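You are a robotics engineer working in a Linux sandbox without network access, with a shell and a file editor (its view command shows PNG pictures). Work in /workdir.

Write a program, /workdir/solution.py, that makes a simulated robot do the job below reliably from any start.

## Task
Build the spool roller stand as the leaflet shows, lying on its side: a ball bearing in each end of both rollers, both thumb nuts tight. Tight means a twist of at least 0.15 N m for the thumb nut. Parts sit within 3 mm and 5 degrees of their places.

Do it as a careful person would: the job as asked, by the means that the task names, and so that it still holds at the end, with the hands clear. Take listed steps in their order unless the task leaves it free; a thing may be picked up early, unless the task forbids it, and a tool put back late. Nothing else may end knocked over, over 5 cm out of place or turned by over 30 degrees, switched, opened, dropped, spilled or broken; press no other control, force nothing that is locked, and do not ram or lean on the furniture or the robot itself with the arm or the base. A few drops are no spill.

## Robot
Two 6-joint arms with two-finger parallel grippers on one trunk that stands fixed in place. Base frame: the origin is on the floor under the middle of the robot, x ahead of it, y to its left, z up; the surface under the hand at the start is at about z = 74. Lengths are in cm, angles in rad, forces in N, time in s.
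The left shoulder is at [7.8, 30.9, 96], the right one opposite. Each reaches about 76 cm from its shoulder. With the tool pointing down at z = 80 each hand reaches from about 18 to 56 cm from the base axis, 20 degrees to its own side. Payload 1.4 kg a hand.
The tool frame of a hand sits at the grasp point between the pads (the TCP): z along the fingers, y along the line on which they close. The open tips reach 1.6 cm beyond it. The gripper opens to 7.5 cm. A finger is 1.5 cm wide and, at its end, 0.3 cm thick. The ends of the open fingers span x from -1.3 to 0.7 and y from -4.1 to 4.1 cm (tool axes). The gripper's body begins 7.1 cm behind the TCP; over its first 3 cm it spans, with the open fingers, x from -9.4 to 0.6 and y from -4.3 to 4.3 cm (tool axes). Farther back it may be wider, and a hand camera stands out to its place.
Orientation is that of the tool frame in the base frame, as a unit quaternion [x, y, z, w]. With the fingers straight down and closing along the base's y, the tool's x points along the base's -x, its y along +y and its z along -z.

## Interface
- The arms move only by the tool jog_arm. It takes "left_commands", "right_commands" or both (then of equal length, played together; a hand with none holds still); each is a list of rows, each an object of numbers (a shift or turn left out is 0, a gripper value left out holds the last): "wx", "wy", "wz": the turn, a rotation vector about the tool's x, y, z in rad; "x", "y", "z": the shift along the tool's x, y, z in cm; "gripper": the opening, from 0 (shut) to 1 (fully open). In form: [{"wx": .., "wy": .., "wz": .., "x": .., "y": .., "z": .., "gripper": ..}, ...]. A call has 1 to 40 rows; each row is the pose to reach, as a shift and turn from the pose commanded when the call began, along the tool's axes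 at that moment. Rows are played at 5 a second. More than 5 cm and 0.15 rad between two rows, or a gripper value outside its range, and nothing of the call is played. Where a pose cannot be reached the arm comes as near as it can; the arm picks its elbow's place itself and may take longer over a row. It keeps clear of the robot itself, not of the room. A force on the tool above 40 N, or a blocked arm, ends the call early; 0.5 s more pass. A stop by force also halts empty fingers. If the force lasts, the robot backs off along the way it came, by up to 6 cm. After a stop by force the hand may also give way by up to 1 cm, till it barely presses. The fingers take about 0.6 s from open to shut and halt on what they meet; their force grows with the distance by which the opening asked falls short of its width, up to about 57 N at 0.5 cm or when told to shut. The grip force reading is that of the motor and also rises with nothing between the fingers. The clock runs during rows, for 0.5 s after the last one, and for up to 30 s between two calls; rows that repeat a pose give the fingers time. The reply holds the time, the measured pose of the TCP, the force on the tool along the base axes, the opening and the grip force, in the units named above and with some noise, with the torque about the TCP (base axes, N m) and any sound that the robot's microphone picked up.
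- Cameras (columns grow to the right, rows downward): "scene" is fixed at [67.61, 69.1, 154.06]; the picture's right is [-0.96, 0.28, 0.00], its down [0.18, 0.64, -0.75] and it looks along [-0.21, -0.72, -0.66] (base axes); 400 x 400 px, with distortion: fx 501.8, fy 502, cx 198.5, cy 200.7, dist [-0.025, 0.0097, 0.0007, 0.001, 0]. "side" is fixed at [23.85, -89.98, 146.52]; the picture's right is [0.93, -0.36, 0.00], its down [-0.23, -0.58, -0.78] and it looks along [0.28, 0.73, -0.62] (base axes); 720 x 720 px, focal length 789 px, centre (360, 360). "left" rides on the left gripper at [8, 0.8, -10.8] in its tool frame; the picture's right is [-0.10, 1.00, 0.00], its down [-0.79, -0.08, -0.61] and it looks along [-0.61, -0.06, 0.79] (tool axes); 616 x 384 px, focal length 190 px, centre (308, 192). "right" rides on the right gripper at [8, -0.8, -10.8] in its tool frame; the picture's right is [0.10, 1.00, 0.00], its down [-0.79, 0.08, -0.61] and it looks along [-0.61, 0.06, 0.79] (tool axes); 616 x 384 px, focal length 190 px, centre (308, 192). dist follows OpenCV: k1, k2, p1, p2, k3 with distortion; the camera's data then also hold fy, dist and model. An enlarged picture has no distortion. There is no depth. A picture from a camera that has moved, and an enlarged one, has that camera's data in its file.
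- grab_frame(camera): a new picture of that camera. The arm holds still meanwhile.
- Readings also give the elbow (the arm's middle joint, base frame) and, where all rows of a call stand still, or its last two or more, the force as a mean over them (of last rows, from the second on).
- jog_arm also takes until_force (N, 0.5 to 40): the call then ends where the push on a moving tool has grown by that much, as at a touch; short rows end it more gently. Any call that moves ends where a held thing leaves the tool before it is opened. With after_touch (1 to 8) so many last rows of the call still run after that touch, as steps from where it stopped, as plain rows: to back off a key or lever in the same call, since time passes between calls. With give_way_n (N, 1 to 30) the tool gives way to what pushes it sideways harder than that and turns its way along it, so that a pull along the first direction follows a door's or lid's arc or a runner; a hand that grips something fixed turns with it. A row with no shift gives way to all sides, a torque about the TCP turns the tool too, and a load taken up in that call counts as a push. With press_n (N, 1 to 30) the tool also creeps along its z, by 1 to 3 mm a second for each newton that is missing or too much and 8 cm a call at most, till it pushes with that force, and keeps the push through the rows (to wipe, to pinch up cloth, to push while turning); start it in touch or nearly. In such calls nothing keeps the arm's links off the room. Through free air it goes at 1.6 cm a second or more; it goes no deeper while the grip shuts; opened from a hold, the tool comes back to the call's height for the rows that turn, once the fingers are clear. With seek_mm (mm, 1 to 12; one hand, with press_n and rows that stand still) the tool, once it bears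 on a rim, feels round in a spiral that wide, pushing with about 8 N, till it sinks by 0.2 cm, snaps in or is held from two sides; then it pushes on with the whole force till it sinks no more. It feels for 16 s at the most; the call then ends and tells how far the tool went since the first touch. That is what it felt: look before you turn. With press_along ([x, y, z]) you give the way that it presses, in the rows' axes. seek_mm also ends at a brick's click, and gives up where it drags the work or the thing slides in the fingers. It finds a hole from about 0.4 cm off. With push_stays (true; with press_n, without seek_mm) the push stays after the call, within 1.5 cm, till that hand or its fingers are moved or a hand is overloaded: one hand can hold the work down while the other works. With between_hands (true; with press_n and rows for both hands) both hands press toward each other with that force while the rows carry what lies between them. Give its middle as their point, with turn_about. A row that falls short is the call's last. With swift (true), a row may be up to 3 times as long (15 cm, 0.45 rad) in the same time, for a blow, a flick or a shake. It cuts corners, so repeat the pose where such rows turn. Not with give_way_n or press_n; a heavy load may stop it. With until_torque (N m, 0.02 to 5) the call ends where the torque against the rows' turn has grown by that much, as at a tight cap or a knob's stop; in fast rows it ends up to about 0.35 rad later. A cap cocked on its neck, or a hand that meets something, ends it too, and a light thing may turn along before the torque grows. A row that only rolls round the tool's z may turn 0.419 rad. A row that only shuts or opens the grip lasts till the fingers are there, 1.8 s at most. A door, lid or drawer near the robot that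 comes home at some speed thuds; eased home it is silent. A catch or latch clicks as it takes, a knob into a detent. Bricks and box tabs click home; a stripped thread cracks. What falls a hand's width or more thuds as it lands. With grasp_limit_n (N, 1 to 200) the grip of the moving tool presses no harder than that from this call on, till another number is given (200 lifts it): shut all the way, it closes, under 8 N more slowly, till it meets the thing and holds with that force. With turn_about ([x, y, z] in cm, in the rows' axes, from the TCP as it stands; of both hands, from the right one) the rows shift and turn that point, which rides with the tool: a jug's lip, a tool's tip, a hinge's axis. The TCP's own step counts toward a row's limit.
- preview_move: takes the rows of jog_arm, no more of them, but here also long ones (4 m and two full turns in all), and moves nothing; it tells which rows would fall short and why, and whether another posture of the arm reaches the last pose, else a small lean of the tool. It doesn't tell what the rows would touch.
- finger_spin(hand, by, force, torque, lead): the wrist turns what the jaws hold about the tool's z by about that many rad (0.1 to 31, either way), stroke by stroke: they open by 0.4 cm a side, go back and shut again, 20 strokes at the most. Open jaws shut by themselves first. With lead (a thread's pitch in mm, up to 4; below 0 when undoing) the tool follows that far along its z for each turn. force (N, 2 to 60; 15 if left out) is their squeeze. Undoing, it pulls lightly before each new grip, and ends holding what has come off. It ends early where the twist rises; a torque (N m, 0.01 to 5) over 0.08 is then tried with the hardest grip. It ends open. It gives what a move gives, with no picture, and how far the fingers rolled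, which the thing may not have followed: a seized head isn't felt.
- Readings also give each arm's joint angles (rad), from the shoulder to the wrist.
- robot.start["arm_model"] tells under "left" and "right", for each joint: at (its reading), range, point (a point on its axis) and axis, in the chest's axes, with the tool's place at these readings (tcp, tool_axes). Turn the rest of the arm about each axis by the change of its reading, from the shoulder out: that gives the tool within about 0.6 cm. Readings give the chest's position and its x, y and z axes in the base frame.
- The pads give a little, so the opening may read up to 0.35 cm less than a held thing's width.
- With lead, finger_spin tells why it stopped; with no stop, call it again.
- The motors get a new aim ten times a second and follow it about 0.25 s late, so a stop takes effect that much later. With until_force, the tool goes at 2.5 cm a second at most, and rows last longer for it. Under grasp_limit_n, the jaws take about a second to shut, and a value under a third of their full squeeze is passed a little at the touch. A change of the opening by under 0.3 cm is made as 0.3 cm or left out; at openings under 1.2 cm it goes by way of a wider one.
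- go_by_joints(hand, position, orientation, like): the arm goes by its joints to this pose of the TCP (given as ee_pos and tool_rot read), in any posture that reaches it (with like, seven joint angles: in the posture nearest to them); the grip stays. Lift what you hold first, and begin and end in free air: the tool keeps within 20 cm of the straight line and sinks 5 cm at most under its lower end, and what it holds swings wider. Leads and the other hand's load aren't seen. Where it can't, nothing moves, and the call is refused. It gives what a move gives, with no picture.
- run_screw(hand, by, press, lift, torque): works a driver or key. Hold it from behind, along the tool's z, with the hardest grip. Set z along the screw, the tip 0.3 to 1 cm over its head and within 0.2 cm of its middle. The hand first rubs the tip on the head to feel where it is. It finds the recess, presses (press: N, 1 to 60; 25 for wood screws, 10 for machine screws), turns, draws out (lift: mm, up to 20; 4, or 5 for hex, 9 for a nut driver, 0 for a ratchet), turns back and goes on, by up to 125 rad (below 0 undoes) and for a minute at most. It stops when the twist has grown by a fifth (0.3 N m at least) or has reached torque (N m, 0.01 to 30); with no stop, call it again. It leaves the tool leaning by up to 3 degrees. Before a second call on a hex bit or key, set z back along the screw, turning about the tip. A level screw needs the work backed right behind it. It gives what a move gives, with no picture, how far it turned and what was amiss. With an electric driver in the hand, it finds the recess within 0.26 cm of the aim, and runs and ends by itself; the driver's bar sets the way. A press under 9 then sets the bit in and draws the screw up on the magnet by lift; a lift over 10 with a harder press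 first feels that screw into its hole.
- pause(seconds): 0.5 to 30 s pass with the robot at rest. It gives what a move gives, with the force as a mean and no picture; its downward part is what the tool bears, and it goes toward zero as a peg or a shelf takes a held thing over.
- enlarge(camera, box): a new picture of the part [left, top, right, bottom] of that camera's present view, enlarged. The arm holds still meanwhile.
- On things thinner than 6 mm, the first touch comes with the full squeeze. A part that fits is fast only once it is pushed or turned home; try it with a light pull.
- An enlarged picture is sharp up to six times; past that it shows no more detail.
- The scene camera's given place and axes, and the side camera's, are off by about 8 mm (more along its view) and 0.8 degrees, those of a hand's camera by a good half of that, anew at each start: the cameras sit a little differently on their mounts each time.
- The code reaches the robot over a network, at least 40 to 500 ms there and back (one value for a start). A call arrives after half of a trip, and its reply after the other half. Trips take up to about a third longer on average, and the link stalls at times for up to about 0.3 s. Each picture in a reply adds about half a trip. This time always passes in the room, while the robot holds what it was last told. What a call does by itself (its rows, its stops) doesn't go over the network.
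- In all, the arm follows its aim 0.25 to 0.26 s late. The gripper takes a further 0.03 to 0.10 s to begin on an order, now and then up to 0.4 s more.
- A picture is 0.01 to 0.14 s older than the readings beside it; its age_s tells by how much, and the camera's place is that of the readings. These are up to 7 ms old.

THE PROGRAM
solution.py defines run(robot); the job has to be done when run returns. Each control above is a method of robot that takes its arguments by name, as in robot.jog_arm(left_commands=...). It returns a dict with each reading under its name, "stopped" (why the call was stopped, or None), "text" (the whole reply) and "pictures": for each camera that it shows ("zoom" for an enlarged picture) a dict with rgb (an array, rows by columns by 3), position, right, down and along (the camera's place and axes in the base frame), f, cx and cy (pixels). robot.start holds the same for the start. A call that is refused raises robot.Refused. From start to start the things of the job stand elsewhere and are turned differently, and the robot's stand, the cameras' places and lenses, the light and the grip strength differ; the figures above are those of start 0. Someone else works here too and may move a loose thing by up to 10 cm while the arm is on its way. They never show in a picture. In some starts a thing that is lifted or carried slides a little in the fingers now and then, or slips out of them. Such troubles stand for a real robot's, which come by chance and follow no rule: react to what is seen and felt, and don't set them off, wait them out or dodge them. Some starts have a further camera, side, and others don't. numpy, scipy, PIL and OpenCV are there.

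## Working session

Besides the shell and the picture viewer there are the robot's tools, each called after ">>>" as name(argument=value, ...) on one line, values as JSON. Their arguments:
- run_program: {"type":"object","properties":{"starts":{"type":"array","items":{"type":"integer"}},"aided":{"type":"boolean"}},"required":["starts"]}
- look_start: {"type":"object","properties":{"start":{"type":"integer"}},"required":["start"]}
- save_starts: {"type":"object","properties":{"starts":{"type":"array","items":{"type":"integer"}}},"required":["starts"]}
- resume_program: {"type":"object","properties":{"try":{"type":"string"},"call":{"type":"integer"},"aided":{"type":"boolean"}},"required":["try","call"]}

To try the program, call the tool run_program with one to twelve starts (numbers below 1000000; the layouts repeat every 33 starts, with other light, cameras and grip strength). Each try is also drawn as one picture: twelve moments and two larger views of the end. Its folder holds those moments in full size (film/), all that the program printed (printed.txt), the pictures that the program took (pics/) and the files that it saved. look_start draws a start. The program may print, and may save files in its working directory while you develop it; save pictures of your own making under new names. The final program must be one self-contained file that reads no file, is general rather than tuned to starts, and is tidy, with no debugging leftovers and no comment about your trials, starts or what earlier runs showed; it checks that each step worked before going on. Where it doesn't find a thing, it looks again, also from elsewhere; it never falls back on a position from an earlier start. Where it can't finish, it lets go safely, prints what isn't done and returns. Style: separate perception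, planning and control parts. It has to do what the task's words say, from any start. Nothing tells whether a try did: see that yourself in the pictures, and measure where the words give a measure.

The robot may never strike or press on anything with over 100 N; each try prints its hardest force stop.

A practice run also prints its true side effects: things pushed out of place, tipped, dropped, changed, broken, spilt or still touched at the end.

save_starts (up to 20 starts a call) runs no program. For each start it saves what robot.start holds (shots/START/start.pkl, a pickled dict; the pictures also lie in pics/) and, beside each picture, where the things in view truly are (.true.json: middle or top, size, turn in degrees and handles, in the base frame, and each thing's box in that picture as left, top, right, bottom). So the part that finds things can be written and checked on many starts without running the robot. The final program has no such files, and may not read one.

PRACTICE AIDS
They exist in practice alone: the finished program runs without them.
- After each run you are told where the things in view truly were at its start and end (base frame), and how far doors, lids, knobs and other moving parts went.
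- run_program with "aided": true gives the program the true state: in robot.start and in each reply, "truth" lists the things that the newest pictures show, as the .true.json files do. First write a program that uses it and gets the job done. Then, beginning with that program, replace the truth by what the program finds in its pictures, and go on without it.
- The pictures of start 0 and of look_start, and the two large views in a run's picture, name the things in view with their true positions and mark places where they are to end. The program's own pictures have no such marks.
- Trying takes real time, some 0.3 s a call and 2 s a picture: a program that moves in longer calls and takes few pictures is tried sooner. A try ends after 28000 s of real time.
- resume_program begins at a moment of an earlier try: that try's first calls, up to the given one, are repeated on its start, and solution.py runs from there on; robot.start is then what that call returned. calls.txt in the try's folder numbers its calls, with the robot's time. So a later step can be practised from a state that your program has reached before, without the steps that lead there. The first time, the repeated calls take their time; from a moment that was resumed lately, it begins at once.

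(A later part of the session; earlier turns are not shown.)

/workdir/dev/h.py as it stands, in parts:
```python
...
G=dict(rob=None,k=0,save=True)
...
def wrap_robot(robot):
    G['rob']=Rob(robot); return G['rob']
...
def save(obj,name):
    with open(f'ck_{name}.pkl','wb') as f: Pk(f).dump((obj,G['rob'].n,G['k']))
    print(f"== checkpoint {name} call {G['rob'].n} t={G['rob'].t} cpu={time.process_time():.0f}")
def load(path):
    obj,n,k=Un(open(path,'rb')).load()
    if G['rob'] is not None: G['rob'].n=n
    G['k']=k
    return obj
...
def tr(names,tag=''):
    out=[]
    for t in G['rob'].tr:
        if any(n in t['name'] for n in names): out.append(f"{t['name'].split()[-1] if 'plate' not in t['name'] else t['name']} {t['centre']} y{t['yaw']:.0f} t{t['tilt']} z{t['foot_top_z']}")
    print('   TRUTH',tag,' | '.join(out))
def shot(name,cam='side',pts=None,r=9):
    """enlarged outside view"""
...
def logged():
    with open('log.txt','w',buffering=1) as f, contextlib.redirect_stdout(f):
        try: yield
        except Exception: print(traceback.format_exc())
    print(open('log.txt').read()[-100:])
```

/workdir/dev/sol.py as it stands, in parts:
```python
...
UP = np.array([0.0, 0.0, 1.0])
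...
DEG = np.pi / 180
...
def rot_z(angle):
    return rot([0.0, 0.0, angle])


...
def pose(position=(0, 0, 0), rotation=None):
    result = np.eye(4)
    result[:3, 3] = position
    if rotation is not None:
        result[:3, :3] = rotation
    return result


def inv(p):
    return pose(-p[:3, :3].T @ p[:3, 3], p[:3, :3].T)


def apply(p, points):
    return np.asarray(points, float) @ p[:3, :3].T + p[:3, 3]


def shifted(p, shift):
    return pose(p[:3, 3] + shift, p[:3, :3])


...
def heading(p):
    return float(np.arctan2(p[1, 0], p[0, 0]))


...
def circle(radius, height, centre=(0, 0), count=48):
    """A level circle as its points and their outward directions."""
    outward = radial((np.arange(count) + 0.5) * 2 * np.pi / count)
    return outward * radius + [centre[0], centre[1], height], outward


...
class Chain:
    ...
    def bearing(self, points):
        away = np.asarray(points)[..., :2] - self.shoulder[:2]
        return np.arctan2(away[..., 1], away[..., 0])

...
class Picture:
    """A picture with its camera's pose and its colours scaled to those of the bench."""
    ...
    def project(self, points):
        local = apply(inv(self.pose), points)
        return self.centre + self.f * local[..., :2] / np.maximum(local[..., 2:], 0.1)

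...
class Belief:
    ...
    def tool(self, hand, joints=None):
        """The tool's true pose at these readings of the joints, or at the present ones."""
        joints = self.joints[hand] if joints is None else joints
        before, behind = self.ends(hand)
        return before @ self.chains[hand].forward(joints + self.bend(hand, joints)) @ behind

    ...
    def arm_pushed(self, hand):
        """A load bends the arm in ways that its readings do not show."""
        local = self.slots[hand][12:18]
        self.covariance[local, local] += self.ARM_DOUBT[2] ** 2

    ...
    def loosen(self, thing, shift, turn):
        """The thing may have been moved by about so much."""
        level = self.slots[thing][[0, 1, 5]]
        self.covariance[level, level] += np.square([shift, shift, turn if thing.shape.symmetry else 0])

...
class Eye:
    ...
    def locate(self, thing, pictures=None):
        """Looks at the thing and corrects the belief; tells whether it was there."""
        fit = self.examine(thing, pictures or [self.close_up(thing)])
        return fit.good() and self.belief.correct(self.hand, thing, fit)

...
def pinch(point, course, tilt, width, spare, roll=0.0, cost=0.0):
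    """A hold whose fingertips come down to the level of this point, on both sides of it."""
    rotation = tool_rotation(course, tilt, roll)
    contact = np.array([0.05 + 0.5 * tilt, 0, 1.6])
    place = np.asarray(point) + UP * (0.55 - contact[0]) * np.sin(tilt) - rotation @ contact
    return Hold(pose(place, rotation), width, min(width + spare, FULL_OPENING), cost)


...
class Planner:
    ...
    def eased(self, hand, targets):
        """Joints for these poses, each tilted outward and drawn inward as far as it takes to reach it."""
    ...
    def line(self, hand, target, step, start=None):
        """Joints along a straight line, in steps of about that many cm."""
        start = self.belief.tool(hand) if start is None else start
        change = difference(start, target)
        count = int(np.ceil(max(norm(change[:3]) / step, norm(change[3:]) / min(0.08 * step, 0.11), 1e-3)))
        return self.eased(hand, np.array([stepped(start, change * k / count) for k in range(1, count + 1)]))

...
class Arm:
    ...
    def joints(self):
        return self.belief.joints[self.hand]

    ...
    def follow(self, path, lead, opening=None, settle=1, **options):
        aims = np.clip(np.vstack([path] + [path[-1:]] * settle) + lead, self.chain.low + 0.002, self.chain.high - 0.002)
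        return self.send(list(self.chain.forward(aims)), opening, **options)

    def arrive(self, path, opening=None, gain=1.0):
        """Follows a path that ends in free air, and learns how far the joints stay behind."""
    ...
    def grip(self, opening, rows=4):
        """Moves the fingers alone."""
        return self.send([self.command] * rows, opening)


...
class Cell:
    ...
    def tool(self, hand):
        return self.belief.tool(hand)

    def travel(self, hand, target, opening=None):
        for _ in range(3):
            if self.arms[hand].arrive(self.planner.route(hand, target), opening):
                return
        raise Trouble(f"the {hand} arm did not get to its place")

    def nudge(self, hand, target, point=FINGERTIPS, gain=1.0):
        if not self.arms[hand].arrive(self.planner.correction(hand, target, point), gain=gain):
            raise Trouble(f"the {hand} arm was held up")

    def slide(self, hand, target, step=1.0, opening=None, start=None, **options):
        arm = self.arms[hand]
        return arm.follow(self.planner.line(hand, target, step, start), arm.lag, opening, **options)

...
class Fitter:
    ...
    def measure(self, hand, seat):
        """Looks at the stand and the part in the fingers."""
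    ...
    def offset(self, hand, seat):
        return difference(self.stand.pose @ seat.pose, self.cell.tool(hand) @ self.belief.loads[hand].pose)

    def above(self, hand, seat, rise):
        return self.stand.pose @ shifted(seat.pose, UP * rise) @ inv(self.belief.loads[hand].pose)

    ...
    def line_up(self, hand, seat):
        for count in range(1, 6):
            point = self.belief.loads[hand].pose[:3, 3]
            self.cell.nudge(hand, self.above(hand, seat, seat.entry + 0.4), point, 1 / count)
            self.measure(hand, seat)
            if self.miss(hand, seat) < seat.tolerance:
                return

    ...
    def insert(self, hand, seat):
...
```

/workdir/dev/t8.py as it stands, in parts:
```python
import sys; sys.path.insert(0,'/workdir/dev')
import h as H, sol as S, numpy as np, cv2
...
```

View /workdir/view/x.png

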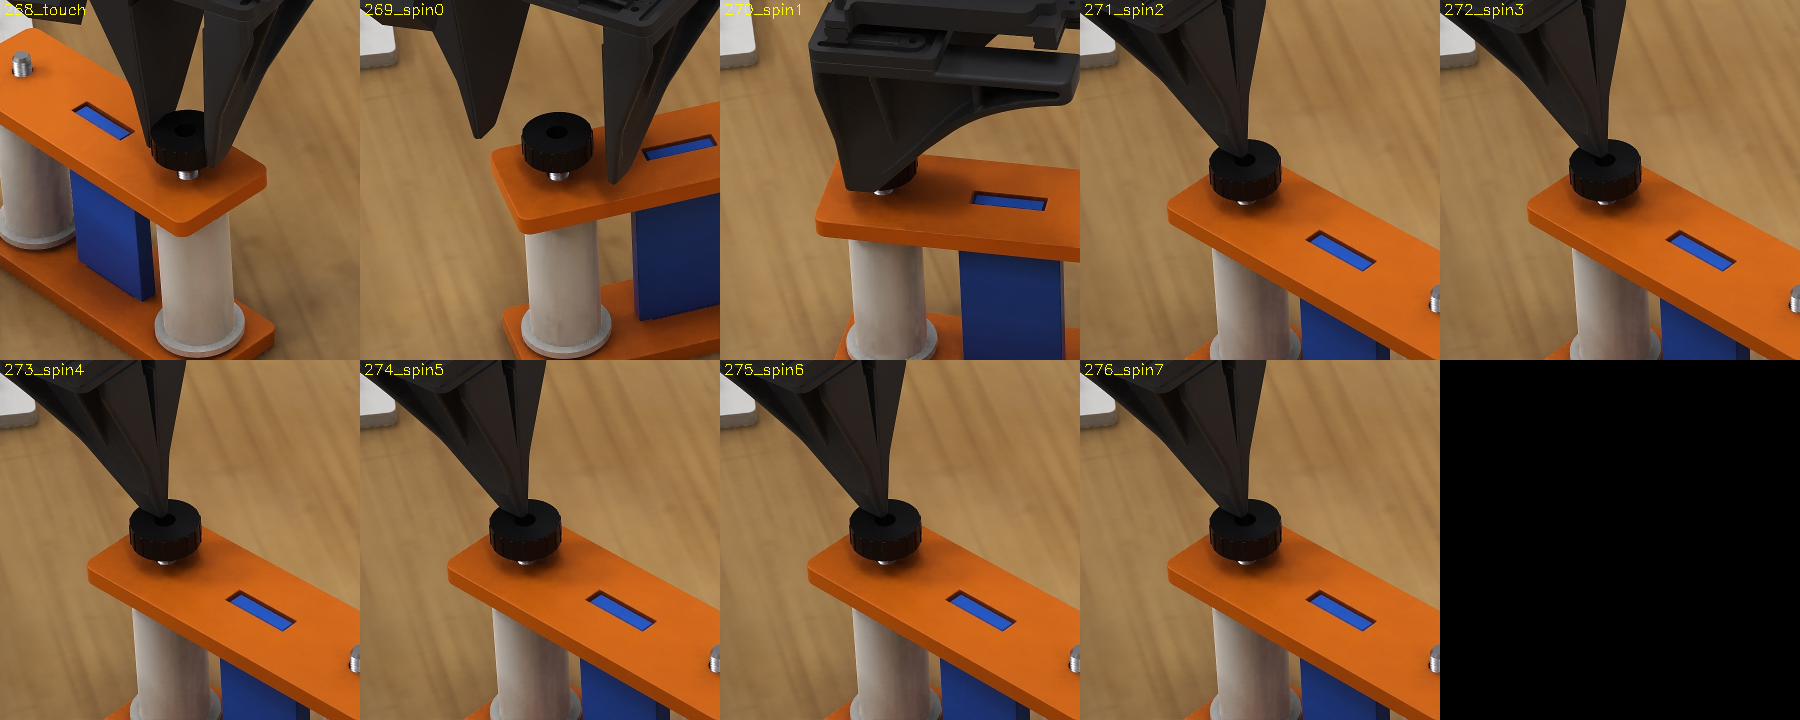

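```bash
cd /workdir && python3 - <<'EOF'
import pickle
d=pickle.load(open('shots/10/start.pkl','rb')); print(d['arm_model']['right']['range'])
EOF
cat > solution.py <<'EOF'
import sys,os,pickle; sys.path.insert(0,'/workdir/dev')
import h as H, sol as S, numpy as np
from sol import *
def run(robot):
  with H.logged():
    rob=H.wrap_robot(robot); cell,F,seat,hand=H.load('/workdir/runs/021_start10/ck_nut.pkl'); b=cell.belief; stand=F.stand
    H.G.update(verbose=False,save='bad')
    arm=cell.arms[hand]; eye=cell.eyes[hand]; pl=cell.planner
    def axle(z): return apply(stand.pose,[seat.pose[0,3],0,z])
    def st(tag):
        r=arm.reply; print(tag,'J6 %.2f'%arm.joints[5],'F',r[hand+'_force'],'M',r[hand+'_moment'],'w',arm.width, 'tips',(apply(cell.tool(hand),[0,0,1.6])-axle(0)))
    course=arm.chain.bearing(axle(0)); R=1.4
    def tool_at(z,roll): return pinch(axle(z),course-roll,0,2.8,1).tool
    def turn(start,angle,step=0.13,sink=0,**kw):
        n=int(abs(angle)/step)+1; p=apply(start,[0.05,0,0])
        T=np.array([pose(p-UP*sink*k/n,rot_z(-angle*k/n))@pose(-p)@start for k in range(1,n+1)])
        return arm.follow(pl.eased(hand,T),arm.lag,**kw),T[-1]
    seat=replace(seat,pose=inv(stand.pose)@pose(axle(9.3),rot_z(course+R))@inv(pose(rotation=rot_z(heading(cell.tool(hand))-np.pi-heading(cell.tool(hand)@b.loads[hand].pose)))))
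    cell.travel(hand,F.above(hand,seat,seat.entry+1.0)); F.measure(hand,seat); F.line_up(hand,seat); st('lined')
    z=10.05; held=True
    for k in range(16):
        if held:
            start=shifted(cell.tool(hand),-UP*(F.offset(hand,seat)[2]-0.75))
        else:
            cell.nudge(hand,tool_at(z+0.5,-R)); st(' nudged')
            start=cell.tool(hand)
            arm.grip(2.9,1); arm.grip(0,4)
        low=shifted(start,-UP*0.6)
        cell.slide(hand,low,0.2); st(' pressed')
        ok,end=turn(low,2*R,sink=0.056,until_torque=0.3); st(' turned')
        if ok: cell.slide(hand,shifted(end,UP*0.6),0.3,start=end)
        else: print('stopped'); arm.lag=arm.lead; H.shot('stop',pts=axle(9),r=6); cell.slide(hand,shifted(cell.tool(hand),UP*0.2),0.3)
        st(' eased'); arm.grip(3.9,3); b.loads[hand]=None; held=False; z-=0.056
        cell.slide(hand,shifted(cell.tool(hand),UP*1.0),0.5)
        b.arm_pushed(hand); b.loosen(stand,0.3,0.2); print(eye.locate(stand),stand.place,heading(stand.pose)/DEG)
        H.tr(['nut','axle'],k)
        arm.arrive(np.vstack([pl.line(hand,tool_at(z+1.4,0),1.5),pl.line(hand,tool_at(z+1.4,-R),1.5,tool_at(z+1.4,0))]))
        b.loosen(stand,0.05,0.01); eye.locate(stand)
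        if k in (0,8): H.shot('k',pts=axle(9),r=6)
        if k==11: H.save((cell,F,seat,hand,z),'k11')
        if not ok: break
EOF
```

```text
[[-2.58309, 3.01942], [-1.53589, 2.05949], [0.0, 0.0], [0.03491, 3.05433], [-1.53589, 1.53589], [0.03491, 3.10669], [-2.05949, 2.05949]]
```

>>> resume_program(try="021_start10", call=421, aided=true)

```text
start 10: the program ran to its end; ended at 1155 s after 182 calls; force stops 0; side effects: none; picture: runs/023_start10/film.png
truly, at the start (base frame, cm): axle plate middle [35.2, -3.2, 79.0], turned -61.0 degrees; ball bearing middle [34.7, 32.8, 75.9], turned -97.0 degrees; flanged roller middle [53.5, 11.5, 77.7], turned 169.0 degrees; ball bearing middle [33.4, 22.5, 75.9], turned -97.0 degrees; ball bearing middle [34.0, 27.6, 75.9], turned -97.0 degrees; flanged roller middle [44.8, 36.3, 77.7], turned 14.0 degrees; ball bearing middle [32.8, 17.3, 75.9], turned -97.0 degrees; cross brace middle [54.9, -34.5, 79.0], turned -63.0 degrees; side plate middle [52.1, -19.4, 75.6], turned -88.0 degrees; thumb nut middle [38.3, -20.4, 74.7], turned -29.0 degrees; thumb nut middle [27.4, -18.7, 74.7], turned 50.0 degrees; peg board middle [33.7, 25.1, 75.1], turned -97.0 degrees; plate rest middle [52.1, -19.4, 74.6], turned -88.0 degrees; brace holder middle [54.9, -34.5, 74.6], turned -63.0 degrees
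truly, at the end (base frame, cm): axle plate middle [37.2, -1.4, 79.0], turned -90.0 degrees; flanged roller middle [37.3, -6.6, 78.7], turned 106.0 degrees; flanged roller middle [37.2, 3.8, 78.7], turned -73.0 degrees; cross brace middle [37.2, -1.4, 78.6], turned -90.0 degrees; side plate middle [37.2, -1.4, 82.9], turned -90.0 degrees; thumb nut middle [37.2, -6.6, 84.0], turned 51.0 degrees; thumb nut middle [27.4, -18.7, 74.7], turned 50.0 degrees; plate rest middle [52.1, -19.4, 74.6], turned -88.0 degrees; peg board middle [34.0, 25.1, 75.1], turned -97.0 degrees; brace holder middle [55.0, -34.5, 74.6], turned -63.0 degrees; leaflet middle [73.0, 1.8, 87.3], turned -77.0 degrees
 84.1] | nut [37.2, -6.6, 84.0] y51 t0 z[83.3, 84.7] | nut [27.4, -18.7, 74.7] y50 t0 z[74.0, 75.4]
```

```bash
cd /workdir && cat runs/023_start10/log.txt | cut -c1-150 | sed 's/| nut \[27.*//'
```

```text
   offset [-1.16  1.39 18.12 -0.22  0.13 -0.02] [ 1.29  7.38 -1.91 -2.46  9.54 13.31]
   offset [-0.3  -0.27 12.09  0.17  0.33 -0.51] [  3.1   -1.73  10.27 -13.83   9.24   8.62]
lined J6 -1.27 F [0.5, -1.1, 0.9] M [0.01, 0.04, 0.0] w 2.62 tips [-0.    0.02 10.72]
 pressed J6 -1.27 F [-0.2, 2.7, 15.6] M [0.01, 0.28, 0.03] w 2.6 tips [ 0.01 -0.13 10.14]
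 turned J6 1.31 F [1.5, -0.3, 15.2] M [-0.35, 0.13, 0.1] w 2.6 tips [-0.15 -0.14 10.04]
 eased J6 1.31 F [-3.9, -1.8, 1.8] M [0.02, -0.03, 0.07] w 2.6 tips [-0.09 -0.07 10.17]
True [35.21 -3.45 74.  ] -61.65276454518783
   TRUTH 0 axle plate [35.3, -3.6, 79.0] y-62 t0 z[74.0, 84.1] | nut [37.8, -8.1, 84.7] y-90 t0 z[84.0, 85.4] 
 nudged J6 -1.29 F [0.4, -0.7, 1.8] M [0.01, 0.08, 0.04] w 3.89 tips [ 0.    0.39 10.8 ]
 pressed J6 -1.28 F [-0.3, 1.4, 13.3] M [0.02, 0.24, -0.02] w 2.67 tips [ 0.02  0.2  10.67]
 turned J6 1.28 F [2.8, -3.3, 15.8] M [0.02, -0.04, 0.11] w 2.65 tips [ 0.21 -0.05 10.62]
 eased J6 1.29 F [-0.4, -2.7, 2.8] M [0.12, -0.07, 0.04] w 2.65 tips [ 0.21  0.06 10.73]
True [35.24 -3.37 74.  ] -61.50213003465109
   TRUTH 1 axle plate [35.4, -3.5, 79.0] y-62 t0 z[74.0, 84.1] | nut [37.8, -8.0, 84.6] y111 t0 z[83.9, 85.3] 
 nudged J6 -1.29 F [0.0, 0.8, 1.0] M [0.0, 0.05, 0.0] w 3.86 tips [-0.08  0.3  10.66]
 pressed J6 -1.28 F [0.8, 2.7, 14.7] M [0.0, 0.37, 0.02] w 2.65 tips [-0.05  0.13 10.47]
 turned J6 1.28 F [-0.2, -5.3, 11.7] M [0.25, -0.07, 0.09] w 2.65 tips [ 0.19 -0.1  10.46]
 eased J6 1.30 F [-1.8, -3.5, 4.0] M [0.1, -0.04, 0.07] w 2.65 tips [ 0.19 -0.05 10.55]
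True [35.26 -3.26 74.  ] -61.48576996815006
   TRUTH 2 axle plate [35.4, -3.4, 79.0] y-62 t0 z[74.0, 84.1] | nut [37.9, -8.0, 84.6] y-49 t0 z[83.9, 85.3] 
 nudged J6 -1.29 F [1.0, -0.5, 0.9] M [0.01, 0.06, 0.05] w 3.86 tips [-0.17  0.34 10.59]
 pressed J6 -1.29 F [-1.6, -1.2, 9.1] M [0.04, 0.35, 0.02] w 2.58 tips [-0.15  0.36 10.44]
 turned J6 1.29 F [4.1, -3.5, 13.9] M [-0.1, 0.27, 0.06] w 2.58 tips [ 0.2  -0.18 10.37]
 eased J6 1.30 F [-2.6, -3.8, 1.3] M [0.02, -0.01, 0.1] w 2.58 tips [ 0.22 -0.13 10.49]
True [35.18 -3.27 74.  ] -61.273023138829636
   TRUTH 3 axle plate [35.4, -3.4, 79.0] y-61 t0 z[74.0, 84.1] | nut [37.9, -7.9, 84.5] y151 t0 z[83.8, 85.2] 
 nudged J6 -1.29 F [0.6, -0.6, 0.4] M [0.04, 0.06, 0.0] w 3.89 tips [-0.06  0.32 10.56]
 pressed J6 -1.29 F [-0.9, 0.3, 11.4] M [0.16, 0.02, 0.02] w 2.65 tips [-0.02  0.23 10.4 ]
 turned J6 1.28 F [4.5, -2.3, 15.9] M [-0.17, 0.27, 0.08] w 2.65 tips [ 0.2  -0.11 10.35]
 eased J6 1.29 F [-1.3, -3.1, 2.6] M [-0.01, 0.14, 0.08] w 2.65 tips [ 0.2  -0.02 10.46]
True [35.19 -3.2  74.  ] -61.05939087355794
   TRUTH 4 axle plate [35.4, -3.3, 79.0] y-61 t0 z[74.0, 84.1] | nut [37.9, -7.9, 84.5] y-8 t0 z[83.8, 85.2] 
 nudged J6 -1.28 F [0.7, -0.4, 1.6] M [0.03, 0.01, 0.05] w 3.86 tips [-0.06  0.35 10.57]
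 pressed J6 -1.28 F [0.4, 0.8, 11.7] M [0.06, 0.22, 0.03] w 2.67 tips [-0.05  0.2  10.41]
 turned J6 1.29 F [2.4, -5.4, 14.6] M [0.24, -0.01, 0.13] w 2.67 tips [ 0.19 -0.11 10.33]
 eased J6 1.30 F [-0.5, -2.9, 5.1] M [0.12, -0.04, 0.07] w 2.67 tips [ 0.18 -0.   10.45]
True [35.21 -3.06 74.  ] -61.31769954138488
   TRUTH 5 axle plate [35.4, -3.2, 79.0] y-61 t0 z[74.0, 84.1] | nut [37.8, -7.8, 84.4] y-169 t0 z[83.7, 85.1] 
 nudged J6 -1.29 F [-0.2, 0.4, 1.0] M [0.02, 0.05, 0.02] w 3.88 tips [-0.01  0.37 10.46]
 pressed J6 -1.28 F [1.0, 0.6, 11.9] M [0.15, 0.18, 0.03] w 2.58 tips [-0.02  0.19 10.26]
 turned J6 1.29 F [2.7, -3.9, 13.5] M [0.22, 0.03, 0.07] w 2.58 tips [ 0.13 -0.02 10.18]
 eased J6 1.30 F [-2.3, -2.8, 1.5] M [0.12, -0.02, 0.03] w 2.58 tips [ 0.18 -0.01 10.3 ]
True [35.23 -3.01 74.  ] -61.33482925183147
   TRUTH 6 axle plate [35.4, -3.1, 79.0] y-61 t0 z[74.0, 84.1] | nut [37.8, -7.7, 84.4] y32 t0 z[83.7, 85.1] 
 nudged J6 -1.28 F [1.5, 0.6, 0.1] M [-0.01, 0.02, 0.02] w 3.89 tips [-0.07  0.38 10.34]
 pressed J6 -1.28 F [-1.7, -0.2, 10.4] M [-0.01, 0.25, -0.02] w 2.65 tips [-0.05  0.24 10.25]
 turned J6 1.29 F [1.7, -4.1, 13.8] M [0.13, -0.14, 0.11] w 2.65 tips [ 0.14  0.   10.16]
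 eased J6 1.30 F [-2.8, -3.1, 1.1] M [0.07, -0.05, 0.07] w 2.65 tips [ 0.17  0.09 10.28]
True [35.22 -2.93 74.  ] -61.30221673570877
   TRUTH 7 axle plate [35.4, -3.0, 79.0] y-61 t0 z[74.0, 84.1] | nut [37.9, -7.6, 84.3] y-127 t0 z[83.6, 85.0] 
 nudged J6 -1.28 F [0.0, 0.7, 1.6] M [0.01, 0.07, -0.01] w 3.84 tips [-0.05  0.39 10.41]
 pressed J6 -1.27 F [-0.3, 0.2, 11.6] M [0.19, 0.07, 0.02] w 2.67 tips [-0.05  0.27 10.21]
 turned J6 1.30 F [3.1, -3.6, 14.6] M [0.17, 0.05, 0.06] w 2.67 tips [ 0.25 -0.1  10.13]
 eased J6 1.31 F [-1.3, -3.1, 2.4] M [0.14, -0.04, 0.06] w 2.67 tips [ 0.27 -0.02 10.23]
True [35.18 -2.84 74.  ] -61.685698482361424
   TRUTH 8 axle plate [35.4, -2.9, 79.0] y-62 t0 z[74.0, 84.1] | nut [37.8, -7.5, 84.2] y73 t0 z[83.5, 84.9] 
 nudged J6 -1.28 F [0.6, -1.0, 0.7] M [0.02, 0.02, 0.01] w 3.88 tips [-0.1   0.39 10.3 ]
 pressed J6 -1.28 F [-0.6, 1.1, 13.5] M [0.08, 0.32, 0.02] w 2.6 tips [-0.08  0.26 10.14]
 turned J6 1.30 F [2.5, -3.4, 14.6] M [0.13, 0.01, 0.11] w 2.6 tips [ 0.22 -0.07 10.08]
 eased J6 1.31 F [-1.5, -2.7, 3.6] M [0.11, -0.08, 0.07] w 2.6 tips [ 0.23 -0.03 10.16]
True [35.16 -2.73 74.  ] -61.99755156665405
   TRUTH 9 axle plate [35.4, -2.8, 79.0] y-62 t0 z[74.0, 84.1] | nut [37.8, -7.4, 84.2] y-88 t0 z[83.5, 84.9] 
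 nudged J6 -1.28 F [0.4, 0.2, 1.2] M [0.02, 0.0, 0.01] w 3.89 tips [-0.01  0.33 10.22]
 pressed J6 -1.27 F [0.0, 1.3, 12.5] M [0.13, 0.17, -0.01] w 2.65 tips [-0.05  0.24 10.1 ]
 turned J6 1.30 F [2.7, -4.4, 15.2] M [0.2, 0.06, 0.05] w 2.65 tips [ 0.25 -0.08 10.03]
 eased J6 1.31 F [-1.7, -2.6, 1.8] M [0.14, -0.04, 0.05] w 2.65 tips [ 0.26  0.04 10.15]
True [35.07 -2.65 74.  ] -62.02926479844914
   TRUTH 10 axle plate [35.4, -2.7, 79.0] y-62 t0 z[74.0, 84.1] | nut [37.8, -7.3, 84.1] y113 t0 z[83.4, 84.8] 
 nudged J6 -1.28 F [-0.9, -0.4, 0.7] M [0.0, 0.01, 0.09] w 3.94 tips [ 0.06  0.45 10.21]
 pressed J6 -1.27 F [1.4, 2.8, 13.9] M [-0.04, 0.38, -0.01] w 2.67 tips [ 0.03  0.27 10.03]
 turned J6 1.31 F [4.9, -2.5, 15.4] M [-0.13, 0.35, 0.04] w 2.67 tips [ 0.37 -0.09  9.98]
 eased J6 1.31 F [-1.1, -2.4, 3.2] M [0.0, 0.11, 0.07] w 2.67 tips [ 0.37 -0.04 10.04]
True [35.29 -2.52 74.  ] -61.61857599791223
   TRUTH 11 axle plate [35.4, -2.7, 79.0] y-62 t0 z[74.0, 84.1] | nut [37.9, -7.2, 84.1] y-47 t0 z[83.4, 84.8] 
== checkpoint k11 call 559 t=1048.4 cpu=13
 nudged J6 -1.28 F [-2.6, -0.4, 1.3] M [0.02, 0.06, 0.04] w 3.88 tips [-0.06  0.32 10.12]
 pressed J6 -1.28 F [-1.0, -0.6, 12.2] M [0.03, 0.28, 0.01] w 2.6 tips [-0.08  0.2   9.91]
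 turned J6 1.30 F [1.6, -2.3, 14.4] M [0.19, -0.06, 0.09] w 2.6 tips [ 0.21 -0.08  9.84]
 eased J6 1.31 F [0.7, -0.4, 3.8] M [0.07, -0.08, 0.08] w 2.6 tips [ 0.25 -0.08  9.96]
True [35.31 -2.5  74.  ] -61.45576416296022
   TRUTH 12 axle plate [35.4, -2.7, 79.0] y-62 t0 z[74.0, 84.1] | nut [37.9, -7.2, 84.0] y153 t0 z[83.3, 84.7] 
 nudged J6 -1.28 F [0.1, -0.8, 1.6] M [0.0, 0.02, 0.06] w 3.89 tips [-0.05  0.33 10.08]
 pressed J6 -1.27 F [-0.8, 0.8, 10.4] M [0.13, 0.09, 0.0] w 2.65 tips [-0.07  0.22  9.92]
 turned J6 1.29 F [1.2, 0.6, 11.7] M [-0.05, -0.09, 0.17] w 2.64 tips [-0.54  0.44  9.86]
 eased J6 1.31 F [-4.0, -2.2, 0.7] M [0.17, 0.1, 0.09] w 2.64 tips [-0.43  0.46  9.95]
False [35.3  -2.54 74.  ] -61.37680941450839
   TRUTH 13 axle plate [41.4, -3.6, 79.0] y-148 t0 z[74.0, 84.1] | nut [37.1, -6.3, 84.0] y-4 t0 z[83.3, 84.7] 
 nudged J6 -1.27 F [-0.1, -0.7, 1.5] M [0.01, 0.08, 0.03] w 3.94 tips [-0.22  0.12 10.13]
 pressed J6 -1.27 F [-2.8, -2.3, 11.8] M [0.08, 0.24, -0.02] w 2.65 tips [-0.11  0.07  9.89]
 turned J6 1.28 F [0.7, -0.1, 14.0] M [-0.14, -0.1, 0.24] w 2.62 tips [-0.18  0.2   9.82]
 eased J6 1.30 F [-3.5, -1.7, -1.1] M [0.22, 0.01, 0.03] w 2.62 tips [-0.06  0.24  9.95]
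False [35.3  -2.54 74.  ] -61.37680941450839
   TRUTH 14 axle plate [35.9, -11.7, 79.0] y69 t0 z[74.0, 84.1] | nut [37.7, -6.9, 84.0] y-150 t0 z[83.3, 84.7] 
 nudged J6 -1.27 F [0.6, -0.4, 0.6] M [-0.02, 0.03, 0.02] w 3.91 tips [-0.03  0.37  9.99]
 pressed J6 -1.27 F [0.0, 0.7, 12.9] M [0.1, 0.27, 0.02] w 2.67 tips [-0.04  0.31  9.81]
 turned J6 1.30 F [-4.6, -0.2, 10.7] M [-0.07, -0.11, 0.14] w 2.67 tips [-0.71  0.36  9.8 ]
 eased J6 1.31 F [-4.6, -1.8, -0.1] M [0.22, 0.04, 0.13] w 2.67 tips [-0.5   0.4   9.91]
True [36.88 -1.49 74.  ] -90.07475079239946
   TRUTH 15 axle plate [37.2, -1.4, 79.0] y-90 t0 z[74.0, 84.1] | nut [37.2, -6.6, 84.0] y51 t0 z[83.3, 84.7] 
```

```bash
cd /workdir
cat > dev/lay.py <<'EOF'
import sys,pickle,json; sys.path.insert(0,'/workdir/dev')
import sol as S, numpy as np, cv2
def truth(st):
    T={}
    for cam in ('scene','side','left','right'):
        try: d=json.load(open(f'/workdir/shots/{st}/pics/000_{cam}.true.json'))
        except FileNotFoundError: continue
        for t in (d if isinstance(d,list) else d.get('things',d)): T[(t['name'],tuple(t['centre']))]=t
    return list(T.values())
if __name__=='__main__':
    ims=[]; k=2.6
    X,Y=np.meshgrid(np.arange(85,10,-1/k),np.arange(65,-65,-1/k),indexing='ij')
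    for st in range(33):
        d=pickle.load(open(f'/workdir/shots/{st}/start.pkl','rb'))['pictures']['scene']
        P=S.Picture(d,np.ones(3)); px=P.project(np.stack([X,Y,X*0+74],-1)).astype(np.float32)
        im=cv2.remap(d['rgb'],px[...,0],px[...,1],cv2.INTER_LINEAR)[...,::-1].copy()
        f=lambda x,y:(int((65-y)*k),int((85-x)*k))
        for t in truth(st):
            c=np.array([[1,1],[1,-1],[-1,-1],[-1,1]])*np.array(t['size'][:2])/2@S.rot_z(t['yaw']*S.DEG)[:2,:2].T+t['centre'][:2]
            cv2.polylines(im,[np.array([f(*p) for p in c])],True,(0,0,255) if t['name']=='axle plate' else (0,255,0),1)
        for s in(1,-1): cv2.circle(im,f(6,30*s),int(45*k),(255,255,0),1)
        cv2.putText(im,str(st),(2,14),0,.5,(255,255,255),2); ims.append(im)
    ims+= [ims[0]*0]*3
    cv2.imwrite('/workdir/view/x.png',np.vstack([np.hstack(ims[i:i+6]) for i in range(0,36,6)]))
EOF
python3 dev/lay.py
```

```text
(no output)
```

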